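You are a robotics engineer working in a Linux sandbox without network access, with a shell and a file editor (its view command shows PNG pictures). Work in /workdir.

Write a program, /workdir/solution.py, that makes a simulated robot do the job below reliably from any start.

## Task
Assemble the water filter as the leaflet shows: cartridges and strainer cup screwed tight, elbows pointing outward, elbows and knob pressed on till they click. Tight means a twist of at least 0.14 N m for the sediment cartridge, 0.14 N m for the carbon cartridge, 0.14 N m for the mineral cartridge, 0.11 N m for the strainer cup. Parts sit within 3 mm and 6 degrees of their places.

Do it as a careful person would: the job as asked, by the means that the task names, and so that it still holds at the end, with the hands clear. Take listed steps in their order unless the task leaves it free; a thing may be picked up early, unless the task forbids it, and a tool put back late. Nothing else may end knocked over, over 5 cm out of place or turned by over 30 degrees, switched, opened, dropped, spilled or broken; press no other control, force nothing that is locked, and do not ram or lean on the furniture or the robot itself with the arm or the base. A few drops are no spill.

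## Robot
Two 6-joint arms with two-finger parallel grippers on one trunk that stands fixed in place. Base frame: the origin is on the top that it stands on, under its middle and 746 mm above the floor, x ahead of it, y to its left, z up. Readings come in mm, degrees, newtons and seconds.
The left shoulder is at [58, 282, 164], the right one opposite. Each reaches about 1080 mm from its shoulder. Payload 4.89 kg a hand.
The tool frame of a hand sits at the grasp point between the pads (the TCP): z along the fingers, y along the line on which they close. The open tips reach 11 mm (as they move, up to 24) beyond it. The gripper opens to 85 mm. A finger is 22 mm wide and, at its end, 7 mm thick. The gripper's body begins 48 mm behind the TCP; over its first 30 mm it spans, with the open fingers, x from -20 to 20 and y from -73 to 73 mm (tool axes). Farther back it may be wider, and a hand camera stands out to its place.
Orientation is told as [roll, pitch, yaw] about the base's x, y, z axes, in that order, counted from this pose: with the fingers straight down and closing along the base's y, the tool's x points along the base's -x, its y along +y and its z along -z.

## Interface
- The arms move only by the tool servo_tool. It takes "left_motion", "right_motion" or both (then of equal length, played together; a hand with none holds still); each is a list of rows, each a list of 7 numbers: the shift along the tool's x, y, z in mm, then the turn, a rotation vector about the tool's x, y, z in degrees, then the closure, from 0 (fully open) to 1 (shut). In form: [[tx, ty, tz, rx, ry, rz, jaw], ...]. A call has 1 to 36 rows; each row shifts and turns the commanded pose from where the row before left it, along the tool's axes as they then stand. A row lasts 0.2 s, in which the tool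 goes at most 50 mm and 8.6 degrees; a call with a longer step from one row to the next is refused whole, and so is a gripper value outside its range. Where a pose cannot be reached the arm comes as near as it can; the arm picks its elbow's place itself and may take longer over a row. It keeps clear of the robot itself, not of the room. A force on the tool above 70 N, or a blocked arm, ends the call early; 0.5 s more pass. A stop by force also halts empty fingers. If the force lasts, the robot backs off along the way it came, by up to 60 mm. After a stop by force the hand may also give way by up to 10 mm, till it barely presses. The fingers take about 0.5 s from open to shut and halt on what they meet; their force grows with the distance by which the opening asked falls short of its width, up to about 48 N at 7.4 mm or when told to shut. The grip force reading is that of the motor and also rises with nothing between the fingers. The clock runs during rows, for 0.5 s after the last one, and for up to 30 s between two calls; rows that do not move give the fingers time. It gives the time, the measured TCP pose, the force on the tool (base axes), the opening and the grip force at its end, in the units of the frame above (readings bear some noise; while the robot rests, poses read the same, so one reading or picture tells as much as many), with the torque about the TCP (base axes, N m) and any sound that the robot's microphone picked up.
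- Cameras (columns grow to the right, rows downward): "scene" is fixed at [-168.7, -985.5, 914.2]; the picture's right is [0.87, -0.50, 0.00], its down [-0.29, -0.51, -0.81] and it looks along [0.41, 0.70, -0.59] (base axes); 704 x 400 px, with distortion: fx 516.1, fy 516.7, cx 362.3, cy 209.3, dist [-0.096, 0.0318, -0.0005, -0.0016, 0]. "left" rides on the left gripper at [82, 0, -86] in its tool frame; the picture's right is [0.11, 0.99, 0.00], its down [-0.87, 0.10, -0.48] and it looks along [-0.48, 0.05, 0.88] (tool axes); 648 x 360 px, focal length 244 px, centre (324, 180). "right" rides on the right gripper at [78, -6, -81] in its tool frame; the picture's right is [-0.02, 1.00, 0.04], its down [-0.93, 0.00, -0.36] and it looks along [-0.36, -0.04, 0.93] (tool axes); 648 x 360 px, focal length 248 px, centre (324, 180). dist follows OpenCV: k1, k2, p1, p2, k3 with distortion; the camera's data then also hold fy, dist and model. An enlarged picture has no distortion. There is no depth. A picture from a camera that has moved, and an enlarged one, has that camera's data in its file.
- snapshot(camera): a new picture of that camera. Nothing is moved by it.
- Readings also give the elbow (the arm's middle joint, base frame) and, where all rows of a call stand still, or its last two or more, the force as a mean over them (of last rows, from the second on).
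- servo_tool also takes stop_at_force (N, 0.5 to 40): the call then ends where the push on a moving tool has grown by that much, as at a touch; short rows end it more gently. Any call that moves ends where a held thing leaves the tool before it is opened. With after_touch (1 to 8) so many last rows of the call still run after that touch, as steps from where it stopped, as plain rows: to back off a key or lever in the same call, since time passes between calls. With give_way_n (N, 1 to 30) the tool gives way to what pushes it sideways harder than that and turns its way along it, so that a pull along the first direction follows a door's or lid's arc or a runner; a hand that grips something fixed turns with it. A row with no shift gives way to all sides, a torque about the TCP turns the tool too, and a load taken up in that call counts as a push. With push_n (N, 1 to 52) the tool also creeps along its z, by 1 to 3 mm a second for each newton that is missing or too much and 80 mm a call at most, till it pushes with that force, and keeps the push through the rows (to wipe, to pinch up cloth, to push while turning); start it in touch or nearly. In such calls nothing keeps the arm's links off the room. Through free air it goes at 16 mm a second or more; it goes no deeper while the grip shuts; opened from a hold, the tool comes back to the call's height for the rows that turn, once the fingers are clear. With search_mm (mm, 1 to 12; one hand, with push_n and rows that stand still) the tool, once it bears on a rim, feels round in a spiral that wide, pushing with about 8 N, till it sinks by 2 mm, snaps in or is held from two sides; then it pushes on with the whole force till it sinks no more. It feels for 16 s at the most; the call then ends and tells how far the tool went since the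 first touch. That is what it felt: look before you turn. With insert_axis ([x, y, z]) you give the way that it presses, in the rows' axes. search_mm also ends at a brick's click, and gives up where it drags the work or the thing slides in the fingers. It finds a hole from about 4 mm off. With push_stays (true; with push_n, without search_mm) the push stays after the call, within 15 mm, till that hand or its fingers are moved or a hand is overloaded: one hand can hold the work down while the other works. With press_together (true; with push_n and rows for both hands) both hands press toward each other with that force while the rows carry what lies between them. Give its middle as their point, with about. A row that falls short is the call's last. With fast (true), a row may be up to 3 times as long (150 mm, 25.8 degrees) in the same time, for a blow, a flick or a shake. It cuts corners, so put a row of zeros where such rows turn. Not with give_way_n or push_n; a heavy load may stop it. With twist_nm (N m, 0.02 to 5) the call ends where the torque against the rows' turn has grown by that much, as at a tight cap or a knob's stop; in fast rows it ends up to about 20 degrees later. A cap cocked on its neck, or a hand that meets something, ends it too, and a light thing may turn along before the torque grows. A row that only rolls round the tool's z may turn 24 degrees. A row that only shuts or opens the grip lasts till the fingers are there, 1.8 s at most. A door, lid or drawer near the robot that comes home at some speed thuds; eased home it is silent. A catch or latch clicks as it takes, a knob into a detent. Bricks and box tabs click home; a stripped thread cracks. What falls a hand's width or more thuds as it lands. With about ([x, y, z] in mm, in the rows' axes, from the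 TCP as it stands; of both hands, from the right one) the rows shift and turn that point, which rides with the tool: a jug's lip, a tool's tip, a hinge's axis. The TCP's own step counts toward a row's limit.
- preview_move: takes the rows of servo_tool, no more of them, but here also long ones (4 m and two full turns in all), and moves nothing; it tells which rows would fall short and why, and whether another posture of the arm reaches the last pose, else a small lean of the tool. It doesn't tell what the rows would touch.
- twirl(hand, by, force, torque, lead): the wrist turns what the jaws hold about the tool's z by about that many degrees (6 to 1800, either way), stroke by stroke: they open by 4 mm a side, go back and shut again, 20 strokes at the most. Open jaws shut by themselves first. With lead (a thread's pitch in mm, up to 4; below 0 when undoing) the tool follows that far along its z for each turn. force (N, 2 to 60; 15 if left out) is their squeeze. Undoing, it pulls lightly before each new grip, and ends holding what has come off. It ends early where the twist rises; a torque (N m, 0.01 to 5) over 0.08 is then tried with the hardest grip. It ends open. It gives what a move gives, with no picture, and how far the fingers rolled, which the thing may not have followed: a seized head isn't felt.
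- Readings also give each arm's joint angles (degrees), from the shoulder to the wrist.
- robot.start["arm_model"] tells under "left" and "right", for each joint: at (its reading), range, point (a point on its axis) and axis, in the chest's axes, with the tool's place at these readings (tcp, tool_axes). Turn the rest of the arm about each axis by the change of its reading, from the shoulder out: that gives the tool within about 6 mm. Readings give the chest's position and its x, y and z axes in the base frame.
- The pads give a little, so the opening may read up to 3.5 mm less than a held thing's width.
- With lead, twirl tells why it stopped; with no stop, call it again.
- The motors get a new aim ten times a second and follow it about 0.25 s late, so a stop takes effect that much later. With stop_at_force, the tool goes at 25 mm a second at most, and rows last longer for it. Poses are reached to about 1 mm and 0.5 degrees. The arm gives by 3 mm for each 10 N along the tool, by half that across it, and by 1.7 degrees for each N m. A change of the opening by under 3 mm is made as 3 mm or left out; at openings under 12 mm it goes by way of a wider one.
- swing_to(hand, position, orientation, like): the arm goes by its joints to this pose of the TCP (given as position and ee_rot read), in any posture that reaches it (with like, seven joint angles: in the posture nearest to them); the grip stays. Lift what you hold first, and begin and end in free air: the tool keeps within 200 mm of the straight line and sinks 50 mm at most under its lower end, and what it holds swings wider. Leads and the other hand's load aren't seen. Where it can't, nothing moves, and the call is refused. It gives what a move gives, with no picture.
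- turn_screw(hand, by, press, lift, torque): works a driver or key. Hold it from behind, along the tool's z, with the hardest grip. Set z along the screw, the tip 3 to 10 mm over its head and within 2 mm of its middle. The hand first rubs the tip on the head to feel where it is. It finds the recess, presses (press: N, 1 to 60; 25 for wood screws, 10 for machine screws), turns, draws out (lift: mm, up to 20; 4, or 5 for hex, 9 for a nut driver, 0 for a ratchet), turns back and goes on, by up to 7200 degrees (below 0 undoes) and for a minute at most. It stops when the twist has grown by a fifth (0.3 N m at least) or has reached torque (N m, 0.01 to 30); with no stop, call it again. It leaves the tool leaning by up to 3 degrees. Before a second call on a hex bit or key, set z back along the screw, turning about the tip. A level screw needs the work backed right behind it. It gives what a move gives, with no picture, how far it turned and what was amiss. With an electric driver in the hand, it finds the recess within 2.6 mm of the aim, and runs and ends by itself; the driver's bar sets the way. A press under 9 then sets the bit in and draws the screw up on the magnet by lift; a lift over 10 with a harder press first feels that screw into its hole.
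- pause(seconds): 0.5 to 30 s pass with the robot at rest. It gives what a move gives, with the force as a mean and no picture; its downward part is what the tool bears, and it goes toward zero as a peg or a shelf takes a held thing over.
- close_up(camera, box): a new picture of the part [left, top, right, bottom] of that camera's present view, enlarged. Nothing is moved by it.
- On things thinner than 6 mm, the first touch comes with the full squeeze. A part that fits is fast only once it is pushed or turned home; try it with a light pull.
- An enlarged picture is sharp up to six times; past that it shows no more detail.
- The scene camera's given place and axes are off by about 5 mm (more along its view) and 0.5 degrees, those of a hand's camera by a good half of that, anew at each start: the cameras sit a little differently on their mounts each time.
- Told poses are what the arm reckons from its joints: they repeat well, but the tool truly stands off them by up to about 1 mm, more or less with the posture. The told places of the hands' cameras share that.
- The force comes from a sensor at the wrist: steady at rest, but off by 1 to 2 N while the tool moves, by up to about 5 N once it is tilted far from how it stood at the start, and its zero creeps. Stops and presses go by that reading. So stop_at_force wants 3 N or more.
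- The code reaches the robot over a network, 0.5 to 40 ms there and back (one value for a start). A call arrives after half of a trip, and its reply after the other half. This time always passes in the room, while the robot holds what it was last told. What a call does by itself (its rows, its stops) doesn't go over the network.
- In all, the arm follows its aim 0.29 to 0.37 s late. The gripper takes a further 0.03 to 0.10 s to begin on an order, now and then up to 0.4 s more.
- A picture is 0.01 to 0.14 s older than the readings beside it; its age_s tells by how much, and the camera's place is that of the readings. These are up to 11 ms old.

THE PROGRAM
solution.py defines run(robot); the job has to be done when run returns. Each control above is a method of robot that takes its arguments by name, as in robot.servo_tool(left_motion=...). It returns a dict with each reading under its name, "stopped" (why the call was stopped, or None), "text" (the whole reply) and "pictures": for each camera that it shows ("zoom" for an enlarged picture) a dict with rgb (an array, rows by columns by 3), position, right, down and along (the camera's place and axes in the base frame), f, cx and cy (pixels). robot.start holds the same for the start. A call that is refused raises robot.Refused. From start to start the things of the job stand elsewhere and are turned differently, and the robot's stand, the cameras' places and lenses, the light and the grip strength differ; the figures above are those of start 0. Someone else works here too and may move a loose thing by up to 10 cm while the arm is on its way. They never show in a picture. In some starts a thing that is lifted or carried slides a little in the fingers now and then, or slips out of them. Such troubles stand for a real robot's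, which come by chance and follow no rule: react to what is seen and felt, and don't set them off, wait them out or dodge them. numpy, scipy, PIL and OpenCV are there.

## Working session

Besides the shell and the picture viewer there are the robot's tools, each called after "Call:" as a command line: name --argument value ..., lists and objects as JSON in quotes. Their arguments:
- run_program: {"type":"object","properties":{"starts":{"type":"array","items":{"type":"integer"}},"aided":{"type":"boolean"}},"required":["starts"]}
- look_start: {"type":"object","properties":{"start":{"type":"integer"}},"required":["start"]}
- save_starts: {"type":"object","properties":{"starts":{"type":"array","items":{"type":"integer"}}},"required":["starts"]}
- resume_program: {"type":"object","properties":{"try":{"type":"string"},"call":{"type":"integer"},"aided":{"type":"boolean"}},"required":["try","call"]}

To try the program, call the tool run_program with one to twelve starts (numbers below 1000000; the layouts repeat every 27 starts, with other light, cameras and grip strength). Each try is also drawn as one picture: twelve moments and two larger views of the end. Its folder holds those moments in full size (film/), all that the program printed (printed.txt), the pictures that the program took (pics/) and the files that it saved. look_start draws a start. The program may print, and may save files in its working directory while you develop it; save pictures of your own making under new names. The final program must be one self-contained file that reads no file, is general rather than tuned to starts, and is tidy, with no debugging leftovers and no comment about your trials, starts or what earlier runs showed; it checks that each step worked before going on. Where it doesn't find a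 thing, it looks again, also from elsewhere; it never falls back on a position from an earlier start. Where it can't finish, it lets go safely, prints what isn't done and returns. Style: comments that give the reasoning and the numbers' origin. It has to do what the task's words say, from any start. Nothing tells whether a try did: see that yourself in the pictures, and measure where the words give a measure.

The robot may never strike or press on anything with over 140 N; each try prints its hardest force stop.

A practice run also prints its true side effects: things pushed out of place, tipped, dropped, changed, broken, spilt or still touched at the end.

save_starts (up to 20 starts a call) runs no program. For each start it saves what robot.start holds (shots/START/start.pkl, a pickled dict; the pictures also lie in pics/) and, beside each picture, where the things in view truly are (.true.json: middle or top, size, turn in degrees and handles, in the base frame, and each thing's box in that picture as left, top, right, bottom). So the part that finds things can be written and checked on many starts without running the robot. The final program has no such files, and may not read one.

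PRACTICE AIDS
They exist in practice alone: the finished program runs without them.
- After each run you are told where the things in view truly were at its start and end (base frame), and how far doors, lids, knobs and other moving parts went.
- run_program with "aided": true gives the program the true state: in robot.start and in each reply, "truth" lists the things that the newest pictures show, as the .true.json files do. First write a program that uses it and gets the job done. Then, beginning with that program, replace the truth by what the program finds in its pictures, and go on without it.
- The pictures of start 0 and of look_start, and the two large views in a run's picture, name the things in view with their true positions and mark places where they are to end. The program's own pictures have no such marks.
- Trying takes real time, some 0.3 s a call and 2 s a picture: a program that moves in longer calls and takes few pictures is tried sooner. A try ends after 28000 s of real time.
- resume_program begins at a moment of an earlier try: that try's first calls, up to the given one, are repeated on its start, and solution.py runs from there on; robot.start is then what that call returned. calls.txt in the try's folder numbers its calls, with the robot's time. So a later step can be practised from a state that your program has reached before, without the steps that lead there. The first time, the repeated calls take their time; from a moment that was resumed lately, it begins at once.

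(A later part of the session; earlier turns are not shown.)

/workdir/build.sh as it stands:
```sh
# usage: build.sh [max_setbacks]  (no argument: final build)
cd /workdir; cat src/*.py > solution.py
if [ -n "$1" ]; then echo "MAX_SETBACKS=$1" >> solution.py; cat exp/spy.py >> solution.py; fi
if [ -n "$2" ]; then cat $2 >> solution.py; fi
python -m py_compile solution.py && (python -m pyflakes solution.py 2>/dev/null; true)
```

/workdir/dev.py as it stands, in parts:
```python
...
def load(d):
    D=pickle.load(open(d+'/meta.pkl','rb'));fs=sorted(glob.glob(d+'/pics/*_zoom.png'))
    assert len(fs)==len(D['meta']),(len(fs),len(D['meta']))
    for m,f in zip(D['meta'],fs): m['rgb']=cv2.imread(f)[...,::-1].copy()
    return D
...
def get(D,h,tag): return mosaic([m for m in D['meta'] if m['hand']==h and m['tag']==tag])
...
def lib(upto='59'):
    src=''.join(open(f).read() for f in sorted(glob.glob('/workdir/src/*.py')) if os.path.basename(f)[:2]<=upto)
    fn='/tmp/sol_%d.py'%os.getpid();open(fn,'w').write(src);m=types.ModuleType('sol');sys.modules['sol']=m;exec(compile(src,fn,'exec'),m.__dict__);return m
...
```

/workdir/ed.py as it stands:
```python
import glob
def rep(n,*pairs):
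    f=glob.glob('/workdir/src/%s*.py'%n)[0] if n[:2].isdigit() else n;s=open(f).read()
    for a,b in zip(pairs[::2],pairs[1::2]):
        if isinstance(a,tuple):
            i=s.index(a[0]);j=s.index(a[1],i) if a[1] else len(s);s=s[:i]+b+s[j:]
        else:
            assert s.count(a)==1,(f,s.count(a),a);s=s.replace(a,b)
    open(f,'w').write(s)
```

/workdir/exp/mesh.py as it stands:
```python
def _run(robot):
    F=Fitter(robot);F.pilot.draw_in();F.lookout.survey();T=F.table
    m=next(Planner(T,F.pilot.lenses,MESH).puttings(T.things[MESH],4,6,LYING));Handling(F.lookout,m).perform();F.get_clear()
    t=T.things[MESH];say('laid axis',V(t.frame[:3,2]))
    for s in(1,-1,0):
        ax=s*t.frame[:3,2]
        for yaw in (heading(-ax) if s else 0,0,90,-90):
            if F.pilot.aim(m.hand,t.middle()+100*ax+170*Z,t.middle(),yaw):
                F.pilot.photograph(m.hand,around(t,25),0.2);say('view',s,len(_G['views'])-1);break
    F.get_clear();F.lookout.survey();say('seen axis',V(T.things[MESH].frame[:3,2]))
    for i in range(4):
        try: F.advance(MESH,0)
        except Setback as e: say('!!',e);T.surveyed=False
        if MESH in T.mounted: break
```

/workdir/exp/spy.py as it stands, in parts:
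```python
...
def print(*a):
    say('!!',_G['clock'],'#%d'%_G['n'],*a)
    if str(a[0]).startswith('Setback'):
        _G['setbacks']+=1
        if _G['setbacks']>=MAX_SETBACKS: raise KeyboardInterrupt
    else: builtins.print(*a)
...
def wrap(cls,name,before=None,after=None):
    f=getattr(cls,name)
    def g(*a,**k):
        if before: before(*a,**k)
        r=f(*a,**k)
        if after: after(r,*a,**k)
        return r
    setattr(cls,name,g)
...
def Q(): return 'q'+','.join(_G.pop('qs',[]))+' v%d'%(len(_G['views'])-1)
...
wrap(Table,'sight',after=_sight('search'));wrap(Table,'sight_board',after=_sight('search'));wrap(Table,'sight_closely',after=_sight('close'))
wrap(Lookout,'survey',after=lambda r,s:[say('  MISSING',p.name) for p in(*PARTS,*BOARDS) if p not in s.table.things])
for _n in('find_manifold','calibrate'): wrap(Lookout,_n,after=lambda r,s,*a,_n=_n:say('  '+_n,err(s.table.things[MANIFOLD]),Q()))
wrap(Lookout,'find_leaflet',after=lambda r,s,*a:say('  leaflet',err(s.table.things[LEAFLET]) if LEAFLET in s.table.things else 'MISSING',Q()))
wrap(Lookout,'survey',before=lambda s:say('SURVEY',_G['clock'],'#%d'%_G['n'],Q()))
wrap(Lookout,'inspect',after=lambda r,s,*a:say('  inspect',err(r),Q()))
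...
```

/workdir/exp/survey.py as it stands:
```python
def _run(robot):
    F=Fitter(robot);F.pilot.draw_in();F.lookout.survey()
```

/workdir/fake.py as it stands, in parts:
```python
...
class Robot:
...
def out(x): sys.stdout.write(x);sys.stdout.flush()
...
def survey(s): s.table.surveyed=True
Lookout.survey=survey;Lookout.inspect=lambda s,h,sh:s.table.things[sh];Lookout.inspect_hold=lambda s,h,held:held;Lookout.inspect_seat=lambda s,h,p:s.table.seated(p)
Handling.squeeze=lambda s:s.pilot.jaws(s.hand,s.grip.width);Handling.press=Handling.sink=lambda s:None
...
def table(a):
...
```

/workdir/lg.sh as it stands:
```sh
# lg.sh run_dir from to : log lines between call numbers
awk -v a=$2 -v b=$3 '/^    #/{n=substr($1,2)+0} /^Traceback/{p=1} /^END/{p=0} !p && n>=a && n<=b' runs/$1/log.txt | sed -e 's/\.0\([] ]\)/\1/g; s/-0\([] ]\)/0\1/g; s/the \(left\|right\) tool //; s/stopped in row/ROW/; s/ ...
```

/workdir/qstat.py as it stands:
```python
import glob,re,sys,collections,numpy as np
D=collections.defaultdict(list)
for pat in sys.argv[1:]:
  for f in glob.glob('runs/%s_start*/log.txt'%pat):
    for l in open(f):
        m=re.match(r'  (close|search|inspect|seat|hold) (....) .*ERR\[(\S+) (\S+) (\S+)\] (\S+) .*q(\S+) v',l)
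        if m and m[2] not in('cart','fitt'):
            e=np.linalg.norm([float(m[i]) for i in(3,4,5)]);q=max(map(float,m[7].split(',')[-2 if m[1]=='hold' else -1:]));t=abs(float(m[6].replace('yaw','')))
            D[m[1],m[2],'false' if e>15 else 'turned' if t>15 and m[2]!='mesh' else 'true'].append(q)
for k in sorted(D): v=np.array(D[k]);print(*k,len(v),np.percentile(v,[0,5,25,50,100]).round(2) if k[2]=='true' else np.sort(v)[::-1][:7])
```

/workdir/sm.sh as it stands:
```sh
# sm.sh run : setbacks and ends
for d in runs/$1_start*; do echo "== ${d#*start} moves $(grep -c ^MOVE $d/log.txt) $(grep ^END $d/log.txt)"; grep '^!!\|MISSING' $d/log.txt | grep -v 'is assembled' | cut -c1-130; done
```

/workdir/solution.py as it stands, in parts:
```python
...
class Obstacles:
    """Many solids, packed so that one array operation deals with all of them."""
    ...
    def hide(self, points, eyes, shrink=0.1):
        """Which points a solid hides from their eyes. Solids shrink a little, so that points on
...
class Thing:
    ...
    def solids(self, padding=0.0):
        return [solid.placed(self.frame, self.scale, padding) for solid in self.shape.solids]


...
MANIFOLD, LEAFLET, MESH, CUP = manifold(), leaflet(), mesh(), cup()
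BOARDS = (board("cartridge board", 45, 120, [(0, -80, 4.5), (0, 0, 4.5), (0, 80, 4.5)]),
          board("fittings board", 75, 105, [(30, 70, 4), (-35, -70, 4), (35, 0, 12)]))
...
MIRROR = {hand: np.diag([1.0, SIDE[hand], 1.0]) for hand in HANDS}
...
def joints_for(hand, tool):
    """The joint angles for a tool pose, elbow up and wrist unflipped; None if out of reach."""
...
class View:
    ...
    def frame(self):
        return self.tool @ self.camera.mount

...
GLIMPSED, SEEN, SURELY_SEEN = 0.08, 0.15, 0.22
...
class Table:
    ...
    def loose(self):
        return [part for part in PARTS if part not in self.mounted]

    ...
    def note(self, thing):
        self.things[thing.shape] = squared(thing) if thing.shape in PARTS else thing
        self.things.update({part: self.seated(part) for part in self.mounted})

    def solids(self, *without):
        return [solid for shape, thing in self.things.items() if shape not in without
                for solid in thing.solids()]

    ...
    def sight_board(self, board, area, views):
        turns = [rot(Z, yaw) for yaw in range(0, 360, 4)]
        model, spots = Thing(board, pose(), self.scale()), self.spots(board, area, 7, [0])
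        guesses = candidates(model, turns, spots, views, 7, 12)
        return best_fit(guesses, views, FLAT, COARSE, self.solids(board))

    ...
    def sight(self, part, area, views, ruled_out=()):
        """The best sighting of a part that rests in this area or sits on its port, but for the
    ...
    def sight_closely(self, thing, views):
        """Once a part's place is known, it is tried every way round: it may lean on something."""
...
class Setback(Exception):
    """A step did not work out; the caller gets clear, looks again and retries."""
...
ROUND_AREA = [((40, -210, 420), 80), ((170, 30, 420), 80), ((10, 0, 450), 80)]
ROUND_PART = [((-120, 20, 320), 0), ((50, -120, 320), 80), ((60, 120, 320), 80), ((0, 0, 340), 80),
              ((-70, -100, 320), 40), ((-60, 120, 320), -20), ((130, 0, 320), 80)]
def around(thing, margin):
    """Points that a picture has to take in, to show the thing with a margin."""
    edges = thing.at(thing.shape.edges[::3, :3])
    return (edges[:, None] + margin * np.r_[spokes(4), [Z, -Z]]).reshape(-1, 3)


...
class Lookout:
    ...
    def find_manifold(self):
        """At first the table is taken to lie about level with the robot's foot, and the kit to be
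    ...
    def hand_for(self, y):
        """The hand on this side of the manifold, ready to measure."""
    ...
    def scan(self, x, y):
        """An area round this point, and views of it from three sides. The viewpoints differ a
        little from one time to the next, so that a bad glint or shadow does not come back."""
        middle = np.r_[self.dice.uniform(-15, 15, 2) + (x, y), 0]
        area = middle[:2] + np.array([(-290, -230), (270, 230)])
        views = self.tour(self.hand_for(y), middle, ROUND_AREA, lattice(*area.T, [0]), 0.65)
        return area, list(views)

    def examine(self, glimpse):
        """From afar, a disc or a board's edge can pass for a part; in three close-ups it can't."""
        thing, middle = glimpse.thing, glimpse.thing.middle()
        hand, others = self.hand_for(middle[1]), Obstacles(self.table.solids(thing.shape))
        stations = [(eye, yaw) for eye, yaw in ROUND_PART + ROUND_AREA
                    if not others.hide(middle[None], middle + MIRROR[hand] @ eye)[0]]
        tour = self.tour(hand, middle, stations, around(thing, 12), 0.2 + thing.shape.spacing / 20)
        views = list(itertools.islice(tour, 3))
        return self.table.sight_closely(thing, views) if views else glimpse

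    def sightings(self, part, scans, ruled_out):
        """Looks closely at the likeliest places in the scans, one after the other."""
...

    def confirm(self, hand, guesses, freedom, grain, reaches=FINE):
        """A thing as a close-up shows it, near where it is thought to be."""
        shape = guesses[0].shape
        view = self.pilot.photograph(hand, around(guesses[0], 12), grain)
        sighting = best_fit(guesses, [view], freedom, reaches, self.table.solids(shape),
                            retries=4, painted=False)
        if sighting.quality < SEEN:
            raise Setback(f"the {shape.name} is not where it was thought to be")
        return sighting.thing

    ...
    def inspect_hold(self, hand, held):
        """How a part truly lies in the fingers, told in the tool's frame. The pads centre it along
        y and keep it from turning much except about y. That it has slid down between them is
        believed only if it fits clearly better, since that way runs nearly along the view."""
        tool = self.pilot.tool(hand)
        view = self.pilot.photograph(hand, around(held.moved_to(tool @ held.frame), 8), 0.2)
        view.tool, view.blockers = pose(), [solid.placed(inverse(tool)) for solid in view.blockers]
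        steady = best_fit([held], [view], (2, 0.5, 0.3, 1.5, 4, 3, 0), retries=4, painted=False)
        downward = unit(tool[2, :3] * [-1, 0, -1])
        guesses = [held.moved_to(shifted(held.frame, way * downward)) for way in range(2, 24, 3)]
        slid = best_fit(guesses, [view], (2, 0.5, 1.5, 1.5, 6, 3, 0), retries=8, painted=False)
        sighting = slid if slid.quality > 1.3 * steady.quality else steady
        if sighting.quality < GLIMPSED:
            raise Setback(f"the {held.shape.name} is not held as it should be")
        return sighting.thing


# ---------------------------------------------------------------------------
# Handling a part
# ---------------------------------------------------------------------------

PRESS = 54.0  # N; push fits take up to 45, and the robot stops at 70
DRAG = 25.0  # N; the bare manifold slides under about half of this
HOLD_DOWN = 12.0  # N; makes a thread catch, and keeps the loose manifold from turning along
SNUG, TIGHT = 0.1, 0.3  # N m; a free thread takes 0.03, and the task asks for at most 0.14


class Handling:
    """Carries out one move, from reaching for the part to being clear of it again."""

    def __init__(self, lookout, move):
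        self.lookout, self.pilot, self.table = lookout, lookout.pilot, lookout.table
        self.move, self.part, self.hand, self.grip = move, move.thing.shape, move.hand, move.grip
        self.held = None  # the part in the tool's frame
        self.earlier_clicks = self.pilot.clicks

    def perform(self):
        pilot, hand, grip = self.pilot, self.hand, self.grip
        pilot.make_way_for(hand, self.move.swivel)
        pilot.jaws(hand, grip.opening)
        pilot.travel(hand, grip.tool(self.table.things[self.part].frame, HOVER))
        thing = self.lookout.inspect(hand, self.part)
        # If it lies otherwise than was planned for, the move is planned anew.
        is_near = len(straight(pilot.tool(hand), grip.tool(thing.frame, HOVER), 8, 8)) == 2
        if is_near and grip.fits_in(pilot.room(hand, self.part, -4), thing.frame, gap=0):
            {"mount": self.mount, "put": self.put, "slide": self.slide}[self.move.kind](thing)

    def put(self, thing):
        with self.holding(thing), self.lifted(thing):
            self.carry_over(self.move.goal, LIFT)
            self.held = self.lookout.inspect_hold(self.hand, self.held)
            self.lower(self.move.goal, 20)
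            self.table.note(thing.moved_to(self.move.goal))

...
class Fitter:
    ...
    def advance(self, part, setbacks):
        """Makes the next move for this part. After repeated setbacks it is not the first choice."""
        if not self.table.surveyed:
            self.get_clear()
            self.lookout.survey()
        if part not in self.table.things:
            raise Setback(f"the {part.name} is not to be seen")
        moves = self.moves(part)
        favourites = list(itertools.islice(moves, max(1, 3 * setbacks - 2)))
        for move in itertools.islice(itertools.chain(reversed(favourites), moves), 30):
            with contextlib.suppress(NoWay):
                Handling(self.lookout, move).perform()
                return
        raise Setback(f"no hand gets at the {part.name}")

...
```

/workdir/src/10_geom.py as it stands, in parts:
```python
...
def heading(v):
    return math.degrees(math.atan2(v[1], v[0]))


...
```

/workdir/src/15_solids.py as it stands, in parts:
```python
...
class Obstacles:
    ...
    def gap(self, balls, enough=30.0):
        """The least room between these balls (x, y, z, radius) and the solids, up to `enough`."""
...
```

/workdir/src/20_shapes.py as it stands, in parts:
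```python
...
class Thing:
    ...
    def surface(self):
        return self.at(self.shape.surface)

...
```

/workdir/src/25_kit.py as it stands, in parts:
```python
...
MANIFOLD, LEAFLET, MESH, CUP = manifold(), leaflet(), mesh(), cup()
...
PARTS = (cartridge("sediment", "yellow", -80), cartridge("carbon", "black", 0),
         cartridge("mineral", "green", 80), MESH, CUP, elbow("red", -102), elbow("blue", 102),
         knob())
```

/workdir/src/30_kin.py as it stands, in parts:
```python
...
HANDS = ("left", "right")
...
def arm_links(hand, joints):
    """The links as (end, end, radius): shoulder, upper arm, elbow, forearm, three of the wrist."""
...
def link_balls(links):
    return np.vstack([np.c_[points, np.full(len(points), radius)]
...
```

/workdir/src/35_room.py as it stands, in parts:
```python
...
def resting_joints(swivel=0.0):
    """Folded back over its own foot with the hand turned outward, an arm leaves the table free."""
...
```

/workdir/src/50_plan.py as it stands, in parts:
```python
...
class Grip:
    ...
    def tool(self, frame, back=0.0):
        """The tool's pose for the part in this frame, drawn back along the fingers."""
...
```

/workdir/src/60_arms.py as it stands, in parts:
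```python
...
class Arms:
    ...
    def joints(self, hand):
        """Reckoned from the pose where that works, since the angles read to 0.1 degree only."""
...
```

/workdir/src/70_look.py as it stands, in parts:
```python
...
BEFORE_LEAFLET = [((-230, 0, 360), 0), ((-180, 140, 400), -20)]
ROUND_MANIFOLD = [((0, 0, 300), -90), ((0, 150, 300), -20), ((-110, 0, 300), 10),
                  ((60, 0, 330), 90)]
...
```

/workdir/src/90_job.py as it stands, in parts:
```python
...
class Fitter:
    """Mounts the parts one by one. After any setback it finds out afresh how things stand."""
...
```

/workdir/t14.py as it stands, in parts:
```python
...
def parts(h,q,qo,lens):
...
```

```bash
cd /workdir && sh lg.sh 023_start25 112 140 150; grep -A22 Traceback runs/023_start25/log.txt | grep '  File' | sed 's/.* in //' | tr '\n' ' '; echo; for s in 23; do grep -v '^    #' runs/023_start$s/log.txt | grep 'close\|search mesh\|search carb\|!!\|SURV\|MOVE' | cut -c1-110; done;  python qstat.py 023 | grep 'close\|search'
```

```text
#116 111 r n17 [200 -434 470.8] [-38.1 0.2 0.1] F[-0.6 0.6 0.2] Mz0.06 w85.2/0 
#118 114 l n14 [238.9 172.4 271.5] [-6.4 -7.2 -1.7] F[0.5 0.8 -0.1] Mz-0.03 w85.2/0 
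#122 119 l n16 [317 130.3 269.2] [7.9 -5.4 81.1] F[0.6 0.8 0.2] Mz0.03 w85.2/0 
#125 122 l n12 [320.4 301.4 228.8] [4.9 35.1 84.7] F[0.2 -0.9 0.1] Mz-0.10 w85.2/0 
close sedi [268.8 160.2 22.4] lean90.2 ERR[-0.2 0.2 1.4] 0.2 w291 q0.34 v25
search mine [202 249.4 62.7] lean0.1 ERR[-1 -0.6 -0.3] -0.9 w218 q0.29 v25
#128 134 l n19 [169.9 247.4 312.6] [-1.6 -7.1 -15.6] F[0.6 0.4 0.1] Mz-0.03 w85.2/0 
#131 138 l n18 [250.2 219.3 311.2] [8.1 -5.9 81.4] F[0.7 0.5 -0.3] Mz0.01 w85.2/0 
#134 141 l n12 [254.3 390.6 269.1] [4.3 35.1 84.5] F[0.7 -1.1 0.1] Mz-0.13 w85.2/0 
close mine [202 250 63.8] lean0 ERR[0 0 0.8] 0 w139 q0.27 v28
search red  [454.2 -220.6 7.4] lean93.4 ERR[0.6 -0.4 -0.4] -0.6 w228 q0.32 v28
END 141.2 real 154 setbacks 0
make_way_for park travel run _run g g survey weigh sightings examine tour 
SURVEY 7.0 #4 q v-1
  close sedi [247.3 276.4 53.2] lean0.0 ERR[-0.7 -0.6 1.2] 0.0 w227 q0.41 v25
  close mine [133.5 250.2 20.2] lean81.6 ERR[-0.5 0.2 1.2] -0.4 w181 q0.31 v28
  close red  [211.4 -115.0 3.4] lean91.2 ERR[0.1 -0.6 1.2] -0.8 w308 q0.42 v31
  close blue [430.6 -238.8 3.2] lean93.1 ERR[0.1 -0.1 0.5] -0.9 w298 q0.41 v34
  close flow [278.2 -190.5 14.4] lean0.0 ERR[0.2 0.5 1.4] 0.0 w290 q0.54 v37
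  close stra [270.6 -155.0 17.7] lean92.0 ERR[-0.4 -0.0 1.7] 0.0 w331 q0.40 v40
  search carb [413.3 303.4 14.9] lean90.5 ERR[0.3 -1.6 -0.1] 0.5 w201 q0.24 v40
  search carb [281.0 30.5 69.6] lean171.7 ERR[-132.0 -274.5 54.6] 81.7 w36 q0.27 v40
  close carb [413.0 304.6 15.8] lean90.0 ERR[-0.0 -0.4 0.8] 0.0 w252 q0.29 v43
  search mesh [443.5 -151.9 8.0] lean0.7 ERR[-0.5 1.1 0.0] 0.7 w109 q0.19 v43
  close mesh [443.6 -152.8 7.9] lean0.0 ERR[-0.4 0.2 -0.1] 0.0 w170 q0.30 v46
MOVE 285 #201 mesh strainer right 0 put [396.2 -345.7 -0.4] lean 90 slant 53>38 w12.9/24.9
SURVEY 382.0 #233 q v51
  close sedi [247.5 276.6 53.2] lean0.0 ERR[-0.5 -0.4 1.2] 0.0 w224 q0.41 v61
  close mine [133.4 250.2 20.2] lean81.7 ERR[-0.6 0.2 1.2] -0.3 w180 q0.31 v64
  close red  [211.5 -114.8 3.4] lean91.6 ERR[0.2 -0.4 1.2] -0.4 w326 q0.44 v67
  close blue [430.6 -239.0 3.3] lean93.5 ERR[0.1 -0.3 0.5] -0.5 w286 q0.38 v70
  close flow [278.2 -190.6 14.4] lean0.0 ERR[0.2 0.4 1.4] 0.0 w270 q0.50 v73
  close stra [270.6 -154.8 17.6] lean91.9 ERR[-0.4 0.2 1.6] -0.1 w338 q0.41 v76
  search carb [413.1 303.6 13.9] lean90.5 ERR[0.1 -1.4 -1.1] 0.5 w203 q0.24 v76
  close carb [412.9 304.5 15.9] lean90.2 ERR[-0.1 -0.5 0.9] 0.2 w242 q0.27 v79
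  search mesh [333.5 77.3 45.1] lean1.2 ERR[-65.5 437.3 46.1] -88.8 w38 q0.16 v79
  search mesh [399.6 -360.0 -1.3] lean88.0 ERR[0.6 0.0 -0.3] -2.0 w88 q0.19 v79
  close mesh [398.5 -360.1 0.0] lean91.8 ERR[-0.5 -0.1 1.0] 1.8 w155 q0.25 v82
MOVE 592 #367 mesh strainer right 0 put [400.0 -360.0 -6.9] lean 0 slant 39>52 w12.9/24.9
!! the mesh strainer is not held as it should be
SURVEY 653.7 #387 q-0.20,-0.13 v84
  close sedi [247.3 276.8 53.2] lean0.0 ERR[-0.7 -0.2 1.2] 0.0 w213 q0.38 v94
  close mine [133.5 249.9 20.3] lean81.5 ERR[-0.5 -0.1 1.3] -0.5 w182 q0.31 v97
  close red  [211.6 -115.0 3.4] lean91.6 ERR[0.3 -0.6 1.2] -0.4 w320 q0.43 v100
  close blue [430.5 -238.9 3.3] lean93.5 ERR[0.1 -0.2 0.6] -0.5 w269 q0.36 v103
  close flow [278.2 -190.4 14.4] lean0.0 ERR[0.2 0.6 1.4] 0.0 w288 q0.53 v106
  close stra [270.7 -154.8 17.6] lean92.0 ERR[-0.3 0.2 1.6] -0.0 w341 q0.41 v109
  search carb [413.1 303.6 14.3] lean90.4 ERR[0.1 -1.4 -0.7] 0.4 w204 q0.24 v109
  search carb [285.5 32.6 87.6] lean7.7 ERR[-127.5 -272.4 72.6] -82.3 w16 q0.20 v109
  close carb [412.9 304.3 15.8] lean90.0 ERR[-0.1 -0.7 0.8] 0.0 w247 q0.28 v112
  search mesh [334.7 76.8 45.7] lean1.8 ERR[-70.3 488.8 46.7] -88.2 w39 q0.16 v112
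  search mesh [405.6 -412.3 -1.9] lean91.9 ERR[0.6 -0.3 -0.9] 1.9 w105 q0.18 v112
  close mesh [404.5 -412.2 -0.4] lean90.2 ERR[-0.5 -0.2 0.6] 0.2 w175 q0.29 v115
MOVE 865 #521 mesh strainer right 0 put [400.0 -420.0 -6.9] lean 0 slant 53>37 w12.9/24.9
MOVE 912 #538 mesh strainer right 0 mount slant 0>0 w12.9/24.9
close blue true 5 [0.36 0.36 0.38 0.41 0.43]
close carb true 5 [0.27 0.27 0.28 0.29 0.32]
close flow true 5 [0.5  0.51 0.53 0.53 0.54]
close mesh true 5 [0.24 0.24 0.25 0.29 0.32]
close mine true 6 [0.27 0.28 0.31 0.31 0.36]
close red  true 5 [0.42 0.42 0.43 0.44 0.46]
close sedi true 6 [0.34 0.35 0.38 0.4  0.41]
close stra true 5 [0.33 0.34 0.37 0.4  0.41]
search blue true 5 [0.27 0.28 0.3  0.3  0.34]
search carb false 2 [0.27 0.2 ]
search carb true 5 [0.24 0.24 0.24 0.24 0.28]
search flow true 5 [0.47 0.47 0.47 0.48 0.49]
search mesh false 2 [0.16 0.16]
search mesh true 5 [0.12 0.13 0.18 0.19 0.24]
search mine false 1 [0.34]
search mine true 6 [0.28 0.28 0.29 0.32 0.33]
search red  false 3 [0.19 0.16 0.1 ]
search red  true 6 [0.24 0.24 0.26 0.29 0.35]
search sedi true 6 [0.3  0.31 0.35 0.37 0.38]
search stra false 2 [0.1  0.09]
search stra true 5 [0.22 0.22 0.22 0.28 0.31]
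```

```bash
cd /workdir && export OMP_NUM_THREADS=1 OPENBLAS_NUM_THREADS=1; cat > /tmp/e6.py <<'EOF'
import sys; sys.path.insert(0,'/workdir')
from ed import rep
rep('70',('    def examine(','    def confirm'),'''    def examine(self, glimpse):
        """From afar, a disc or a board's edge can pass for a part; in three close-ups it can't."""
        thing, middle = glimpse.thing, glimpse.thing.middle()
        hand, others = self.hand_for(middle[1]), Obstacles(self.table.solids(thing.shape))
        stations = [(eye, yaw) for eye, yaw in ROUND_PART + ROUND_AREA
                    if not others.hide(middle[None], middle + MIRROR[hand] @ eye)[0]]
        tour = self.tour(hand, middle, stations, around(thing, 12), 0.2 + thing.shape.spacing / 20)
        views = list(itertools.islice(tour, 3))
        return self.table.sight_closely(thing, views) if views else glimpse

''',
'''            raise Setback(f"the {held.shape.name} is not held as it should be")
        return sighting.thing
''','''            raise Setback(f"the {held.shape.name} is not held as it should be")
        return sighting.thing


class Survey:
    """Finds all loose things afresh."""

    def __init__(self, lookout):
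        self.lookout, self.table, self.loose = lookout, lookout.table, lookout.table.loose()
        self.last = dict(self.table.things)
        self.found = {}  # by shape: the best thing so far, and its quality
        self.examined = collections.defaultdict(list)

    def carry_out(self):
        self.table.surveyed = False
        self.lookout.find_manifold()
        for middles in itertools.takewhile(lambda _: any(self.in_doubt(self.loose)), self.rounds()):
            scans = [scan for scan in itertools.starmap(self.lookout.scan, middles) if scan[1]]
            for shape in self.in_doubt([*self.loose, *BOARDS]):
                self.table.things.pop(shape, None)
            # All glimpses are noted first, so that the arms know what to keep clear of.
            glimpses = {part: self.glimpse(part, scans)
                        for part in sorted(self.in_doubt(self.loose), key=plainness)}
            for part in self.in_doubt(self.loose):
                self.settle(part, itertools.islice(self.close_looks(glimpses[part], scans), 4))
            for board in self.in_doubt(BOARDS):
                sightings = [self.table.sight_board(board, *scan) for scan in scans]
                self.settle(board, sorted(sightings, key=lambda sighting: sighting.weight)[-1:])
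        self.table.surveyed = True

    def in_doubt(self, shapes):
        return (shape for shape in shapes if self.found.get(shape, (None, 0))[1] < SURELY_SEEN)

    def rounds(self):
        """Where to scan: beside the manifold; then where a part was last, and farther out."""
        y = self.table.things[MANIFOLD].frame[1, 3]
        yield [(300, y + 225), (300, y - 225)]
        for part in filter(self.last.get, self.in_doubt(self.loose)):
            yield [np.clip(self.last[part].middle()[:2], (280, -520), (400, 520))]
        yield [(360, y + 90), (360, y - 90)]
        yield [(380, 520), (380, -520)]

    def glimpse(self, part, scans):
        """The likeliest place of the part in the scans that has not been examined yet, if any."""
        glimpses = [self.table.sight(part, *scan, self.examined[part]) for scan in scans]
        best = max(glimpses, key=lambda sighting: sighting.weight, default=None)
        if best is None or best.quality < GLIMPSED:
            return None
        self.table.note(best.thing)
        return best

    def close_looks(self, glimpse, scans):
        """Examines one place after another. A part that lies as before and isn't next needs none."""
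        while glimpse:
            part, middle = glimpse.thing.shape, glimpse.thing.middle()
            self.examined[part].append(glimpse.thing)
            before = self.last.get(part)
            if before and part is not self.loose[0] and math.dist(before.middle(), middle) < 4:
                glimpse.thing, glimpse.quality = before, SURELY_SEEN
                yield glimpse
            else:
                yield self.lookout.examine(glimpse)
            glimpse = self.glimpse(part, scans)

    def settle(self, shape, sightings):
        """Notes the first sure sighting, or else the best so far that is to be believed."""
        thing, quality = self.found.get(shape, (None, SEEN))
        for sighting in sightings:
            if sighting.quality > quality:
                thing, quality = self.found[shape] = sighting.thing, sighting.quality
            if quality >= SURELY_SEEN:
                break
        self.table.things.pop(shape, None)
        if thing:
            self.table.note(thing)
''')
rep('90','self.lookout.survey()','Survey(self.lookout).carry_out()')
rep('/workdir/exp/spy.py',"wrap(Lookout,'survey',after","wrap(Survey,'carry_out',after","wrap(Lookout,'survey',before","wrap(Survey,'carry_out',before")
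rep('/workdir/fake.py','Lookout.survey=survey','Survey.carry_out=survey')
EOF
python /tmp/e6.py; sed -i 's/F.lookout.survey()/Survey(F.lookout).carry_out()/g' exp/mesh.py exp/survey.py; sh build.sh; awk 'length>100{print FNR": "$0}' solution.py; python - <<'EOF'
from dev import *
S=lib();out=[]
for d in sorted(glob.glob('runs/01[89]_start*')+glob.glob('runs/021_start*')):
    if not os.path.exists(d+'/views.pkl'): continue
    R=pickle.load(open(d+'/views.pkl','rb'))[:23];q=[(S.joints_for(r['hand'],r['tool']),i) for i,r in enumerate(R)];q=[(round(a[0]),i) for a,i in q if a is not None]
    out.append('%s:%d(v%d)'%(d.split('start')[1],*min(q)))
print(*out)
EOF
```

```text
1916:         """Examines one place after another. A part that lies as before and isn't next needs none."""
11:-16(v22) 16:-26(v22) 20:-31(v22) 5:-19(v12) 6:-25(v22) 1:-31(v22) 13:-18(v22) 22:-16(v22) 24:-29(v12) 3:-19(v22) 7:-25(v12) 9:-12(v11) 14:-13(v12) 15:-17(v22) 18:-21(v12) 19:-41(v12) 21:-16(v12) 23:-21(v12) 25:-22(v12) 26:-13(v12)
```

```bash
cd /workdir && export OMP_NUM_THREADS=1 OPENBLAS_NUM_THREADS=1; sed -i "s/\"\"\"Examines one place after another. A part that lies as before and isn't next needs none.\"\"\"/\"\"\"Examines one place after another, unless the part lies as before and isn't up next.\"\"\"/" src/70_look.py; cat > t26.py <<'EOF'
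from fake import *
for n in range(27):
    T=table(str(n));tall=[s for p in PARTS[:3] if p in T.things for s in T.things[p].solids()]
    if max(T.things[p].surface()[:,2].max() for p in PARTS[:3])<90: continue
    O=Obstacles(tall);blocked=[q for q in range(20,-90,-1) if O.gap(link_balls(arm_links('left',resting_joints(q))[:1]))<0]
    R=Robot();F=Fitter(R);F.table.things={k:T.things[k] for k in(MANIFOLD,LEAFLET)};L=F.lookout;L.calibrated=set(HANDS);Q=[]
    F.pilot.photograph=lambda h,*a:Q.append((round(F.pilot.joints(h)[0]),round(heading(-F.pilot.tool(h)[:3,0]))))
    m=T.things[MANIFOLD].frame[:3,3];list(L.tour('left',m,ROUND_MANIFOLD+ROUND_AREA,0,0));list(L.tour('left',np.array([520,40,60]),BEFORE_LEAFLET,0,0));a=min(Q)[0],len(Q);Q.clear();L.scan(300,m[1]+225)
    print(n,'blocked',blocked[:1],blocked[-1:],'cal',a,'scan',Q)
EOF
python t26.py
```

```text
0 blocked [] [] cal (15, 9) scan [(33, 81), (-10, 89), (-10, 80)]
1 blocked [] [] cal (16, 9) scan [(40, 81), (-2, 103), (4, 80)]
2 blocked [-55] [-88] cal (0, 9) scan [(19, 81), (-25, 89), (-35, 80)]
4 blocked [] [] cal (5, 9) scan [(23, 81), (-21, 89), (-29, 80)]
6 blocked [] [] cal (16, 9) scan [(36, 81), (-7, 89), (-5, 80)]
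7 blocked [] [] cal (7, 9) scan [(25, 81), (-19, 89), (-26, 80)]
10 blocked [-57] [-85] cal (-3, 9) scan [(16, 81), (-27, 89), (-39, 80)]
12 blocked [-30] [-53] cal (16, 9) scan [(36, 81), (-7, 89), (-4, 80)]
21 blocked [] [] cal (12, 9) scan [(30, 81), (-15, 103), (-17, 80)]
23 blocked [] [] cal (9, 9) scan [(27, 81), (-17, 89), (-23, 80)]
25 blocked [-25] [-55] cal (9, 9) scan [(28, 81), (-16, 89), (-20, 80)]
```

```bash
cd /workdir && python - <<'EOF'
import sys; sys.path.insert(0,'/workdir')
from ed import rep
rep('70','''ROUND_AREA = [((40, -210, 420), 80), ((170, 30, 420), 80), ((10, 0, 450), 80)]
''','''# These keep to the inner side: an arm that swings outward sweeps its shoulder over unseen parts.
ROUND_AREA = [((40, -220, 420), 80), ((170, 10, 420), 80), ((10, -20, 450), 80)]
''')
EOF
sh build.sh 12
```

```text
(no output)
```

Call:
run_program --starts '[21,25,26,0,2,4,10,12]' --aided true

```text
start 21: the program ran to its end; ended at 1603 s after 959 calls; force stops 0; side effects: none; picture: runs/024_start21/film.png
truly, at the start (base frame, mm): filter manifold middle [271.0, 31.0, 19.0], turned 154.0 degrees; mesh strainer middle [179.0, -147.0, 19.0], turned 61.0 degrees; sediment cartridge middle [199.0, 221.0, 57.0], turned 19.0 degrees; carbon cartridge middle [375.0, 270.0, 26.0], turned 134.0 degrees; mineral cartridge middle [257.0, 254.0, 57.0], turned 85.0 degrees; strainer cup middle [335.0, -95.0, 10.0], turned -119.0 degrees; red elbow middle [337.0, -221.0, 13.0], turned 6.0 degrees; blue elbow middle [361.0, -130.0, 4.0], turned -117.0 degrees; flow knob middle [183.0, -234.0, 16.0], turned 35.0 degrees; water filter leaflet middle [541.0, 10.0, 127.0], turned -95.0 degrees; fittings board middle [251.0, -217.0, 2.0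], turned -91.0 degrees; cartridge board middle [257.0, 254.0, 2.0], turned -77.0 degrees
truly, at the end (base frame, mm): filter manifold middle [271.0, 31.0, 19.0], turned 155.0 degrees; mesh strainer middle [320.0, 53.0, 43.0], turned 66.0 degrees; sediment cartridge middle [330.0, -28.0, 84.0], turned 33.0 degrees; carbon cartridge middle [259.0, 6.0, 84.0], turned 21.0 degrees; mineral cartridge middle [188.0, 40.0, 84.0], turned 68.0 degrees; strainer cup middle [320.0, 53.0, 48.0], turned 66.0 degrees; red elbow middle [383.0, 23.0, 49.0], turned 155.0 degrees; blue elbow middle [193.0, 113.0, 49.0], turned 156.0 degrees; flow knob middle [257.0, 83.0, 43.0], turned 59.0 degrees
The filter is assembled.

start 25: the program ran to its end; ended at 1495 s after 895 calls; force stops 0; side effects: none; picture: runs/024_start25/film.png
truly, at the start (base frame, mm): filter manifold middle [340.0, 46.0, 23.0], turned 2.0 degrees; mesh strainer middle [382.0, -140.0, 23.0], turned 79.0 degrees; sediment cartridge middle [269.0, 160.0, 21.0], turned 64.0 degrees; carbon cartridge middle [476.0, 177.0, 21.0], turned 124.0 degrees; mineral cartridge middle [202.0, 249.0, 63.0], turned 141.0 degrees; strainer cup middle [219.0, -69.0, 14.0], turned -42.0 degrees; red elbow middle [459.0, -219.0, 7.0], turned -168.0 degrees; blue elbow middle [470.0, -151.0, 13.0], turned -146.0 degrees; flow knob middle [296.0, -198.0, 19.0], turned 21.0 degrees; water filter leaflet middle [608.0, -37.0, 129.0], turned -84.0 degrees; cartridge board middle [304.0, 285.0, 6.0], turned -77.0 degrees; fittings board middle [329.0, -193.0, 6.0], turned -83.0 degrees
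truly, at the end (base frame, mm): filter manifold middle [341.0, 47.0, 23.0], turned 3.0 degrees; mesh strainer middle [305.0, 2.0, 48.0], turned 110.0 degrees; sediment cartridge middle [257.0, 72.0, 92.0], turned -46.0 degrees; carbon cartridge middle [339.0, 75.0, 92.0], turned 115.0 degrees; mineral cartridge middle [421.0, 79.0, 92.0], turned -114.0 degrees; strainer cup middle [305.0, 2.0, 54.0], turned 9.0 degrees; red elbow middle [232.0, -1.0, 55.0], turned 3.0 degrees; blue elbow middle [452.0, 8.0, 55.0], turned 1.0 degrees; flow knob middle [379.0, 5.0, 48.0], turned 34.0 degrees
The filter is assembled.

start 26: the program ran to its end; ended at 1286 s after 738 calls; force stops 0; side effects: none; picture: runs/024_start26/film.png
truly, at the start (base frame, mm): filter manifold middle [327.0, 29.0, 20.0], turned 167.0 degrees; mesh strainer middle [449.0, -225.0, 11.0], turned -75.0 degrees; sediment cartridge middle [329.0, 235.0, 24.0], turned -24.0 degrees; carbon cartridge middle [417.0, 270.0, 25.0], turned 69.0 degrees; mineral cartridge middle [200.0, 241.0, 25.0], turned -14.0 degrees; strainer cup middle [422.0, -149.0, 21.0], turned -122.0 degrees; red elbow middle [350.0, -101.0, 14.0], turned -44.0 degrees; blue elbow middle [375.0, -211.0, 14.0], turned -145.0 degrees; flow knob middle [278.0, -187.0, 17.0], turned -11.0 degrees; water filter leaflet middle [595.0, 64.0, 127.0], turned -95.0 degrees; fittings board middle [320.0, -164.0, 3.0], turned -92.0 degrees
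truly, at the end (base frame, mm): filter manifold middle [328.0, 29.0, 20.0], turned 166.0 degrees; mesh strainer middle [373.0, 62.0, 45.0], turned -49.0 degrees; sediment cartridge middle [400.0, -18.0, 88.0], turned -100.0 degrees; carbon cartridge middle [321.0, 2.0, 88.0], turned -46.0 degrees; mineral cartridge middle [242.0, 21.0, 88.0], turned -73.0 degrees; strainer cup middle [373.0, 62.0, 51.0], turned 17.0 degrees; red elbow middle [444.0, 45.0, 52.0], turned 167.0 degrees; blue elbow middle [232.0, 97.0, 52.0], turned 166.0 degrees; flow knob middle [302.0, 80.0, 46.0], turned 29.0 degrees
The filter is assembled.

start 0: the program ran to its end; ended at 1240 s after 699 calls; force stops 0; side effects: none; picture: runs/024_start0/film.png
truly, at the start (base frame, mm): filter manifold middle [309.0, -2.0, 20.0], turned -70.0 degrees; mesh strainer middle [475.0, -176.0, 11.0], turned 179.0 degrees; sediment cartridge middle [324.0, 240.0, 28.0], turned 23.0 degrees; carbon cartridge middle [422.0, 214.0, 28.0], turned -57.0 degrees; mineral cartridge middle [220.0, 213.0, 61.0], turned -12.0 degrees; strainer cup middle [299.0, -188.0, 21.0], turned 100.0 degrees; red elbow middle [465.0, -276.0, 5.0], turned -78.0 degrees; blue elbow middle [396.0, -221.0, 14.0], turned 94.0 degrees; flow knob middle [247.0, -242.0, 17.0], turned 75.0 degrees; water filter leaflet middle [591.0, 4.0, 127.0], turned -86.0 degrees; cartridge board middle [305.0, 219.0, 3.0], turned -86.0 degrees
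truly, at the end (base frame, mm): filter manifold middle [309.0, -2.0, 20.0], turned -70.0 degrees; mesh strainer middle [256.0, 19.0, 46.0], turned -151.0 degrees; sediment cartridge middle [308.0, 86.0, 90.0], turned 125.0 degrees; carbon cartridge middle [336.0, 8.0, 90.0], turned -74.0 degrees; mineral cartridge middle [364.0, -70.0, 90.0], turned -161.0 degrees; strainer cup middle [256.0, 19.0, 52.0], turned -146.0 degrees; red elbow middle [231.0, 88.0, 53.0], turned -69.0 degrees; blue elbow middle [306.0, -121.0, 53.0], turned -71.0 degrees; flow knob middle [281.0, -52.0, 46.0], turned 65.0 degrees
The filter is assembled.

start 2: the program ran to its end; ended at 1729 s after 1046 calls; force stops 0; side effects: none; picture: runs/024_start2/film.png
truly, at the start (base frame, mm): filter manifold middle [250.0, 117.0, 22.0], turned 3.0 degrees; mesh strainer middle [295.0, -39.0, 22.0], turned -8.0 degrees; sediment cartridge middle [259.0, 354.0, 60.0], turned 87.0 degrees; carbon cartridge middle [410.0, 252.0, 20.0], turned -51.0 degrees; mineral cartridge middle [179.0, 290.0, 27.0], turned -43.0 degrees; strainer cup middle [368.0, -37.0, 22.0], turned -62.0 degrees; red elbow middle [448.0, -101.0, 7.0], turned 82.0 degrees; blue elbow middle [421.0, -177.0, 7.0], turned -122.0 degrees; flow knob middle [287.0, -172.0, 19.0], turned 26.0 degrees; water filter leaflet middle [571.0, 147.0, 129.0], turned -83.0 degrees; fittings board middle [303.0, -104.0, 5.0], turned -78.0 degrees; cartridge board middle [259.0, 354.0, 5.0], turned -90.0 degrees
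truly, at the end (base frame, mm): filter manifold middle [249.0, 117.0, 22.0], turned 3.0 degrees; mesh strainer middle [216.0, 74.0, 46.0], turned 6.0 degrees; sediment cartridge middle [168.0, 140.0, 88.0], turned -30.0 degrees; carbon cartridge middle [247.0, 145.0, 88.0], turned 128.0 degrees; mineral cartridge middle [327.0, 150.0, 88.0], turned -16.0 degrees; strainer cup middle [216.0, 73.0, 52.0], turned 159.0 degrees; blue elbow middle [358.0, 82.0, 53.0], turned 2.0 degrees; flow knob middle [287.0, 78.0, 47.0], turned 49.0 degrees
The filter is assembled.

start 4: the program ran to its end; ended at 1603 s after 943 calls; force stops 1, the hardest at 70 N; side effects: none; picture: runs/024_start4/film.png
truly, at the start (base frame, mm): filter manifold middle [279.0, 88.0, 24.0], turned 85.0 degrees; mesh strainer middle [404.0, -92.0, 15.0], turned 4.0 degrees; sediment cartridge middle [347.0, 333.0, 31.0], turned -10.0 degrees; carbon cartridge middle [426.0, 301.0, 62.0], turned 83.0 degrees; mineral cartridge middle [268.0, 283.0, 31.0], turned -180.0 degrees; strainer cup middle [302.0, -60.0, 15.0], turned 81.0 degrees; red elbow middle [333.0, -189.0, 18.0], turned -172.0 degrees; blue elbow middle [440.0, -144.0, 9.0], turned 8.0 degrees; flow knob middle [233.0, -236.0, 21.0], turned -127.0 degrees; water filter leaflet middle [606.0, 127.0, 131.0], turned -93.0 degrees; cartridge board middle [345.0, 304.0, 7.0], turned -92.0 degrees; fittings board middle [295.0, -168.0, 7.0], turned -94.0 degrees
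truly, at the end (base frame, mm): filter manifold middle [278.0, 88.0, 24.0], turned 85.0 degrees; mesh strainer middle [315.0, 49.0, 48.0], turned 29.0 degrees; sediment cartridge middle [243.0, 12.0, 90.0], turned 7.0 degrees; carbon cartridge middle [250.0, 90.0, 90.0], turned 67.0 degrees; mineral cartridge middle [257.0, 169.0, 90.0], turned 164.0 degrees; strainer cup middle [316.0, 49.0, 53.0], turned 77.0 degrees; red elbow middle [309.0, -22.0, 54.0], turned 86.0 degrees; blue elbow middle [329.0, 189.0, 54.0], turned 84.0 degrees; flow knob middle [322.0, 119.0, 48.0], turned -92.0 degrees
The filter is assembled.

start 10: the program ran to its end; ended at 1786 s after 1045 calls; force stops 0; side effects: none; picture: runs/024_start10/film.png
truly, at the start (base frame, mm): filter manifold middle [282.0, 137.0, 20.0], turned 177.0 degrees; mesh strainer middle [339.0, -82.0, 20.0], turned -44.0 degrees; sediment cartridge middle [252.0, 353.0, 57.0], turned 61.0 degrees; carbon cartridge middle [368.0, 272.0, 20.0], turned -58.0 degrees; mineral cartridge middle [171.0, 312.0, 28.0], turned 41.0 degrees; strainer cup middle [431.0, -83.0, 17.0], turned 51.0 degrees; red elbow middle [265.0, -76.0, 15.0], turned 77.0 degrees; blue elbow middle [426.0, -149.0, 12.0], turned 2.0 degrees; flow knob middle [300.0, -143.0, 18.0], turned -126.0 degrees; water filter leaflet middle [555.0, 154.0, 130.0], turned -86.0 degrees; cartridge board middle [252.0, 353.0, 5.0], turned -75.0 degrees
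truly, at the end (base frame, mm): filter manifold middle [283.0, 138.0, 20.0], turned 177.0 degrees; mesh strainer middle [318.0, 175.0, 44.0], turned -16.0 degrees; sediment cartridge middle [356.0, 108.0, 83.0], turned -135.0 degrees; carbon cartridge middle [281.0, 112.0, 83.0], turned 33.0 degrees; mineral cartridge middle [207.0, 115.0, 83.0], turned 143.0 degrees; strainer cup middle [318.0, 175.0, 48.0], turned -42.0 degrees; red elbow middle [384.0, 172.0, 49.0], turned 176.0 degrees; blue elbow middle [185.0, 181.0, 49.0], turned 176.0 degrees; flow knob middle [251.0, 178.0, 44.0], turned -97.0 degrees
The filter is assembled.

start 12: the program ran to its end; ended at 1331 s after 798 calls; force stops 0; side effects: none; picture: runs/024_start12/film.png
truly, at the start (base frame, mm): filter manifold middle [251.0, -28.0, 21.0], turned -14.0 degrees; mesh strainer middle [411.0, -231.0, 12.0], turned -83.0 degrees; sediment cartridge middle [310.0, 181.0, 26.0], turned -24.0 degrees; carbon cartridge middle [401.0, 193.0, 28.0], turned 148.0 degrees; mineral cartridge middle [202.0, 257.0, 58.0], turned -55.0 degrees; strainer cup middle [308.0, -254.0, 21.0], turned 157.0 degrees; red elbow middle [377.0, -159.0, 6.0], turned -19.0 degrees; blue elbow middle [391.0, -285.0, 10.0], turned 56.0 degrees; flow knob middle [175.0, -277.0, 18.0], turned 136.0 degrees; water filter leaflet middle [571.0, -97.0, 129.0], turned -93.0 degrees; cartridge board middle [303.0, 238.0, 5.0], turned -94.0 degrees
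truly, at the end (base frame, mm): filter manifold middle [261.0, -31.0, 21.0], turned -15.0 degrees; mesh strainer middle [216.0, -60.0, 45.0], turned -48.0 degrees; sediment cartridge middle [194.0, 16.0, 85.0], turned 123.0 degrees; carbon cartridge middle [268.0, -5.0, 85.0], turned 65.0 degrees; mineral cartridge middle [342.0, -25.0, 85.0], turned 176.0 degrees; strainer cup middle [216.0, -60.0, 50.0], turned 0.0 degrees; red elbow middle [150.0, -42.0, 51.0], turned -14.0 degrees; blue elbow middle [349.0, -97.0, 51.0], turned -15.0 degrees; flow knob middle [283.0, -79.0, 45.0], turned 172.0 degrees
The filter is assembled.
```

```bash
cd /workdir && cp -r src old/src_v6 && sh sm.sh 024; python qstat.py 024 | grep 'close'; grep -h 'passed its limit' runs/024_start4/log.txt | cut -c1-200; ls runs/024_start2 runs/024_start2/film
```

```text
== 0 moves 13 END 1240.2 real 1395 setbacks 0
== 10 moves 21 END 1785.8 real 1951 setbacks 3
!! 682.9 #373 Setback: the mineral cartridge is not held as it should be.
!! 1067.6 #579 Setback: the strainer cup is not where it was thought to be.
!! 1656.3 #937 Setback: stopped in row 5 (right hand): the held thing left the tool; the commanded pose is now the measured one.
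== 12 moves 16 END 1331.3 real 1497 setbacks 0
== 2 moves 21 END 1728.9 real 1888 setbacks 4
!! 1054.9 #569 Setback: the red elbow is not where it was thought to be.
!! 1287.0 #721 Setback: stopped in row 14 (right hand): the held thing left the tool; the commanded pose is now the measured one.
!! 1393.7 #797 Setback: stopped in row 4 (right hand): the held thing left the tool; the commanded pose is now the measured one.
!! 1599.3 #935 Setback: stopped in row 6 (right hand): the held thing left the tool; the commanded pose is now the measured one.
== 21 moves 20 END 1603.0 real 1812 setbacks 2
!! 1058.5 #593 Setback: stopped in row 15 (right hand): the held thing left the tool; the commanded pose is now the measured one.
!! 1188.6 #678 Setback: the red elbow is not where it was thought to be.
== 25 moves 19 END 1495.1 real 1650 setbacks 2
!! 1076.3 #595 Setback: the fingers missed the red elbow.
!! 1266.8 #725 Setback: the blue elbow is not where it was thought to be.
== 26 moves 15 END 1286.0 real 1438 setbacks 0
== 4 moves 17 END 1603.1 real 1787 setbacks 2
!! 557.5 #323 Setback: the mineral cartridge is not where it was thought to be.
!! 1387.3 #787 Setback: the blue elbow is not where it was thought to be.
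close blue true 12 [0.35 0.36 0.39 0.42 0.46]
close carb true 8 [0.25 0.26 0.27 0.28 0.29]
close flow true 10 [0.43 0.45 0.5  0.51 0.53]
close mesh true 8 [0.24 0.25 0.28 0.3  0.41]
close mine true 11 [0.3  0.31 0.33 0.33 0.38]
close red  true 12 [0.4  0.4  0.41 0.43 0.48]
close sedi true 9 [0.35 0.35 0.35 0.37 0.44]
close stra false 1 [0.01]
close stra true 9 [0.3  0.31 0.34 0.36 0.42]
    #888 1526 r n3 [328.6 185.1 97.1] [-0.6 0.8 175.4] F[-0.2 -2.2 3.6] Mz-0.01 w0.0/43 : the force on the tool passed its limit at 70 N (the readings are from after the stop) heard: snap stops so far
runs/024_start2:
calls.txt
film
film.png
log.txt
pics
printed.txt
solution.py
views.pkl

runs/024_start2/film:
00_0s.png
01_41s.png
02_98s.png
03_179s.png
04_253s.png
05_381s.png
06_607s.png
07_842s.png
08_1039s.png
09_1241s.png
10_1532s.png
11_1729s.png
```

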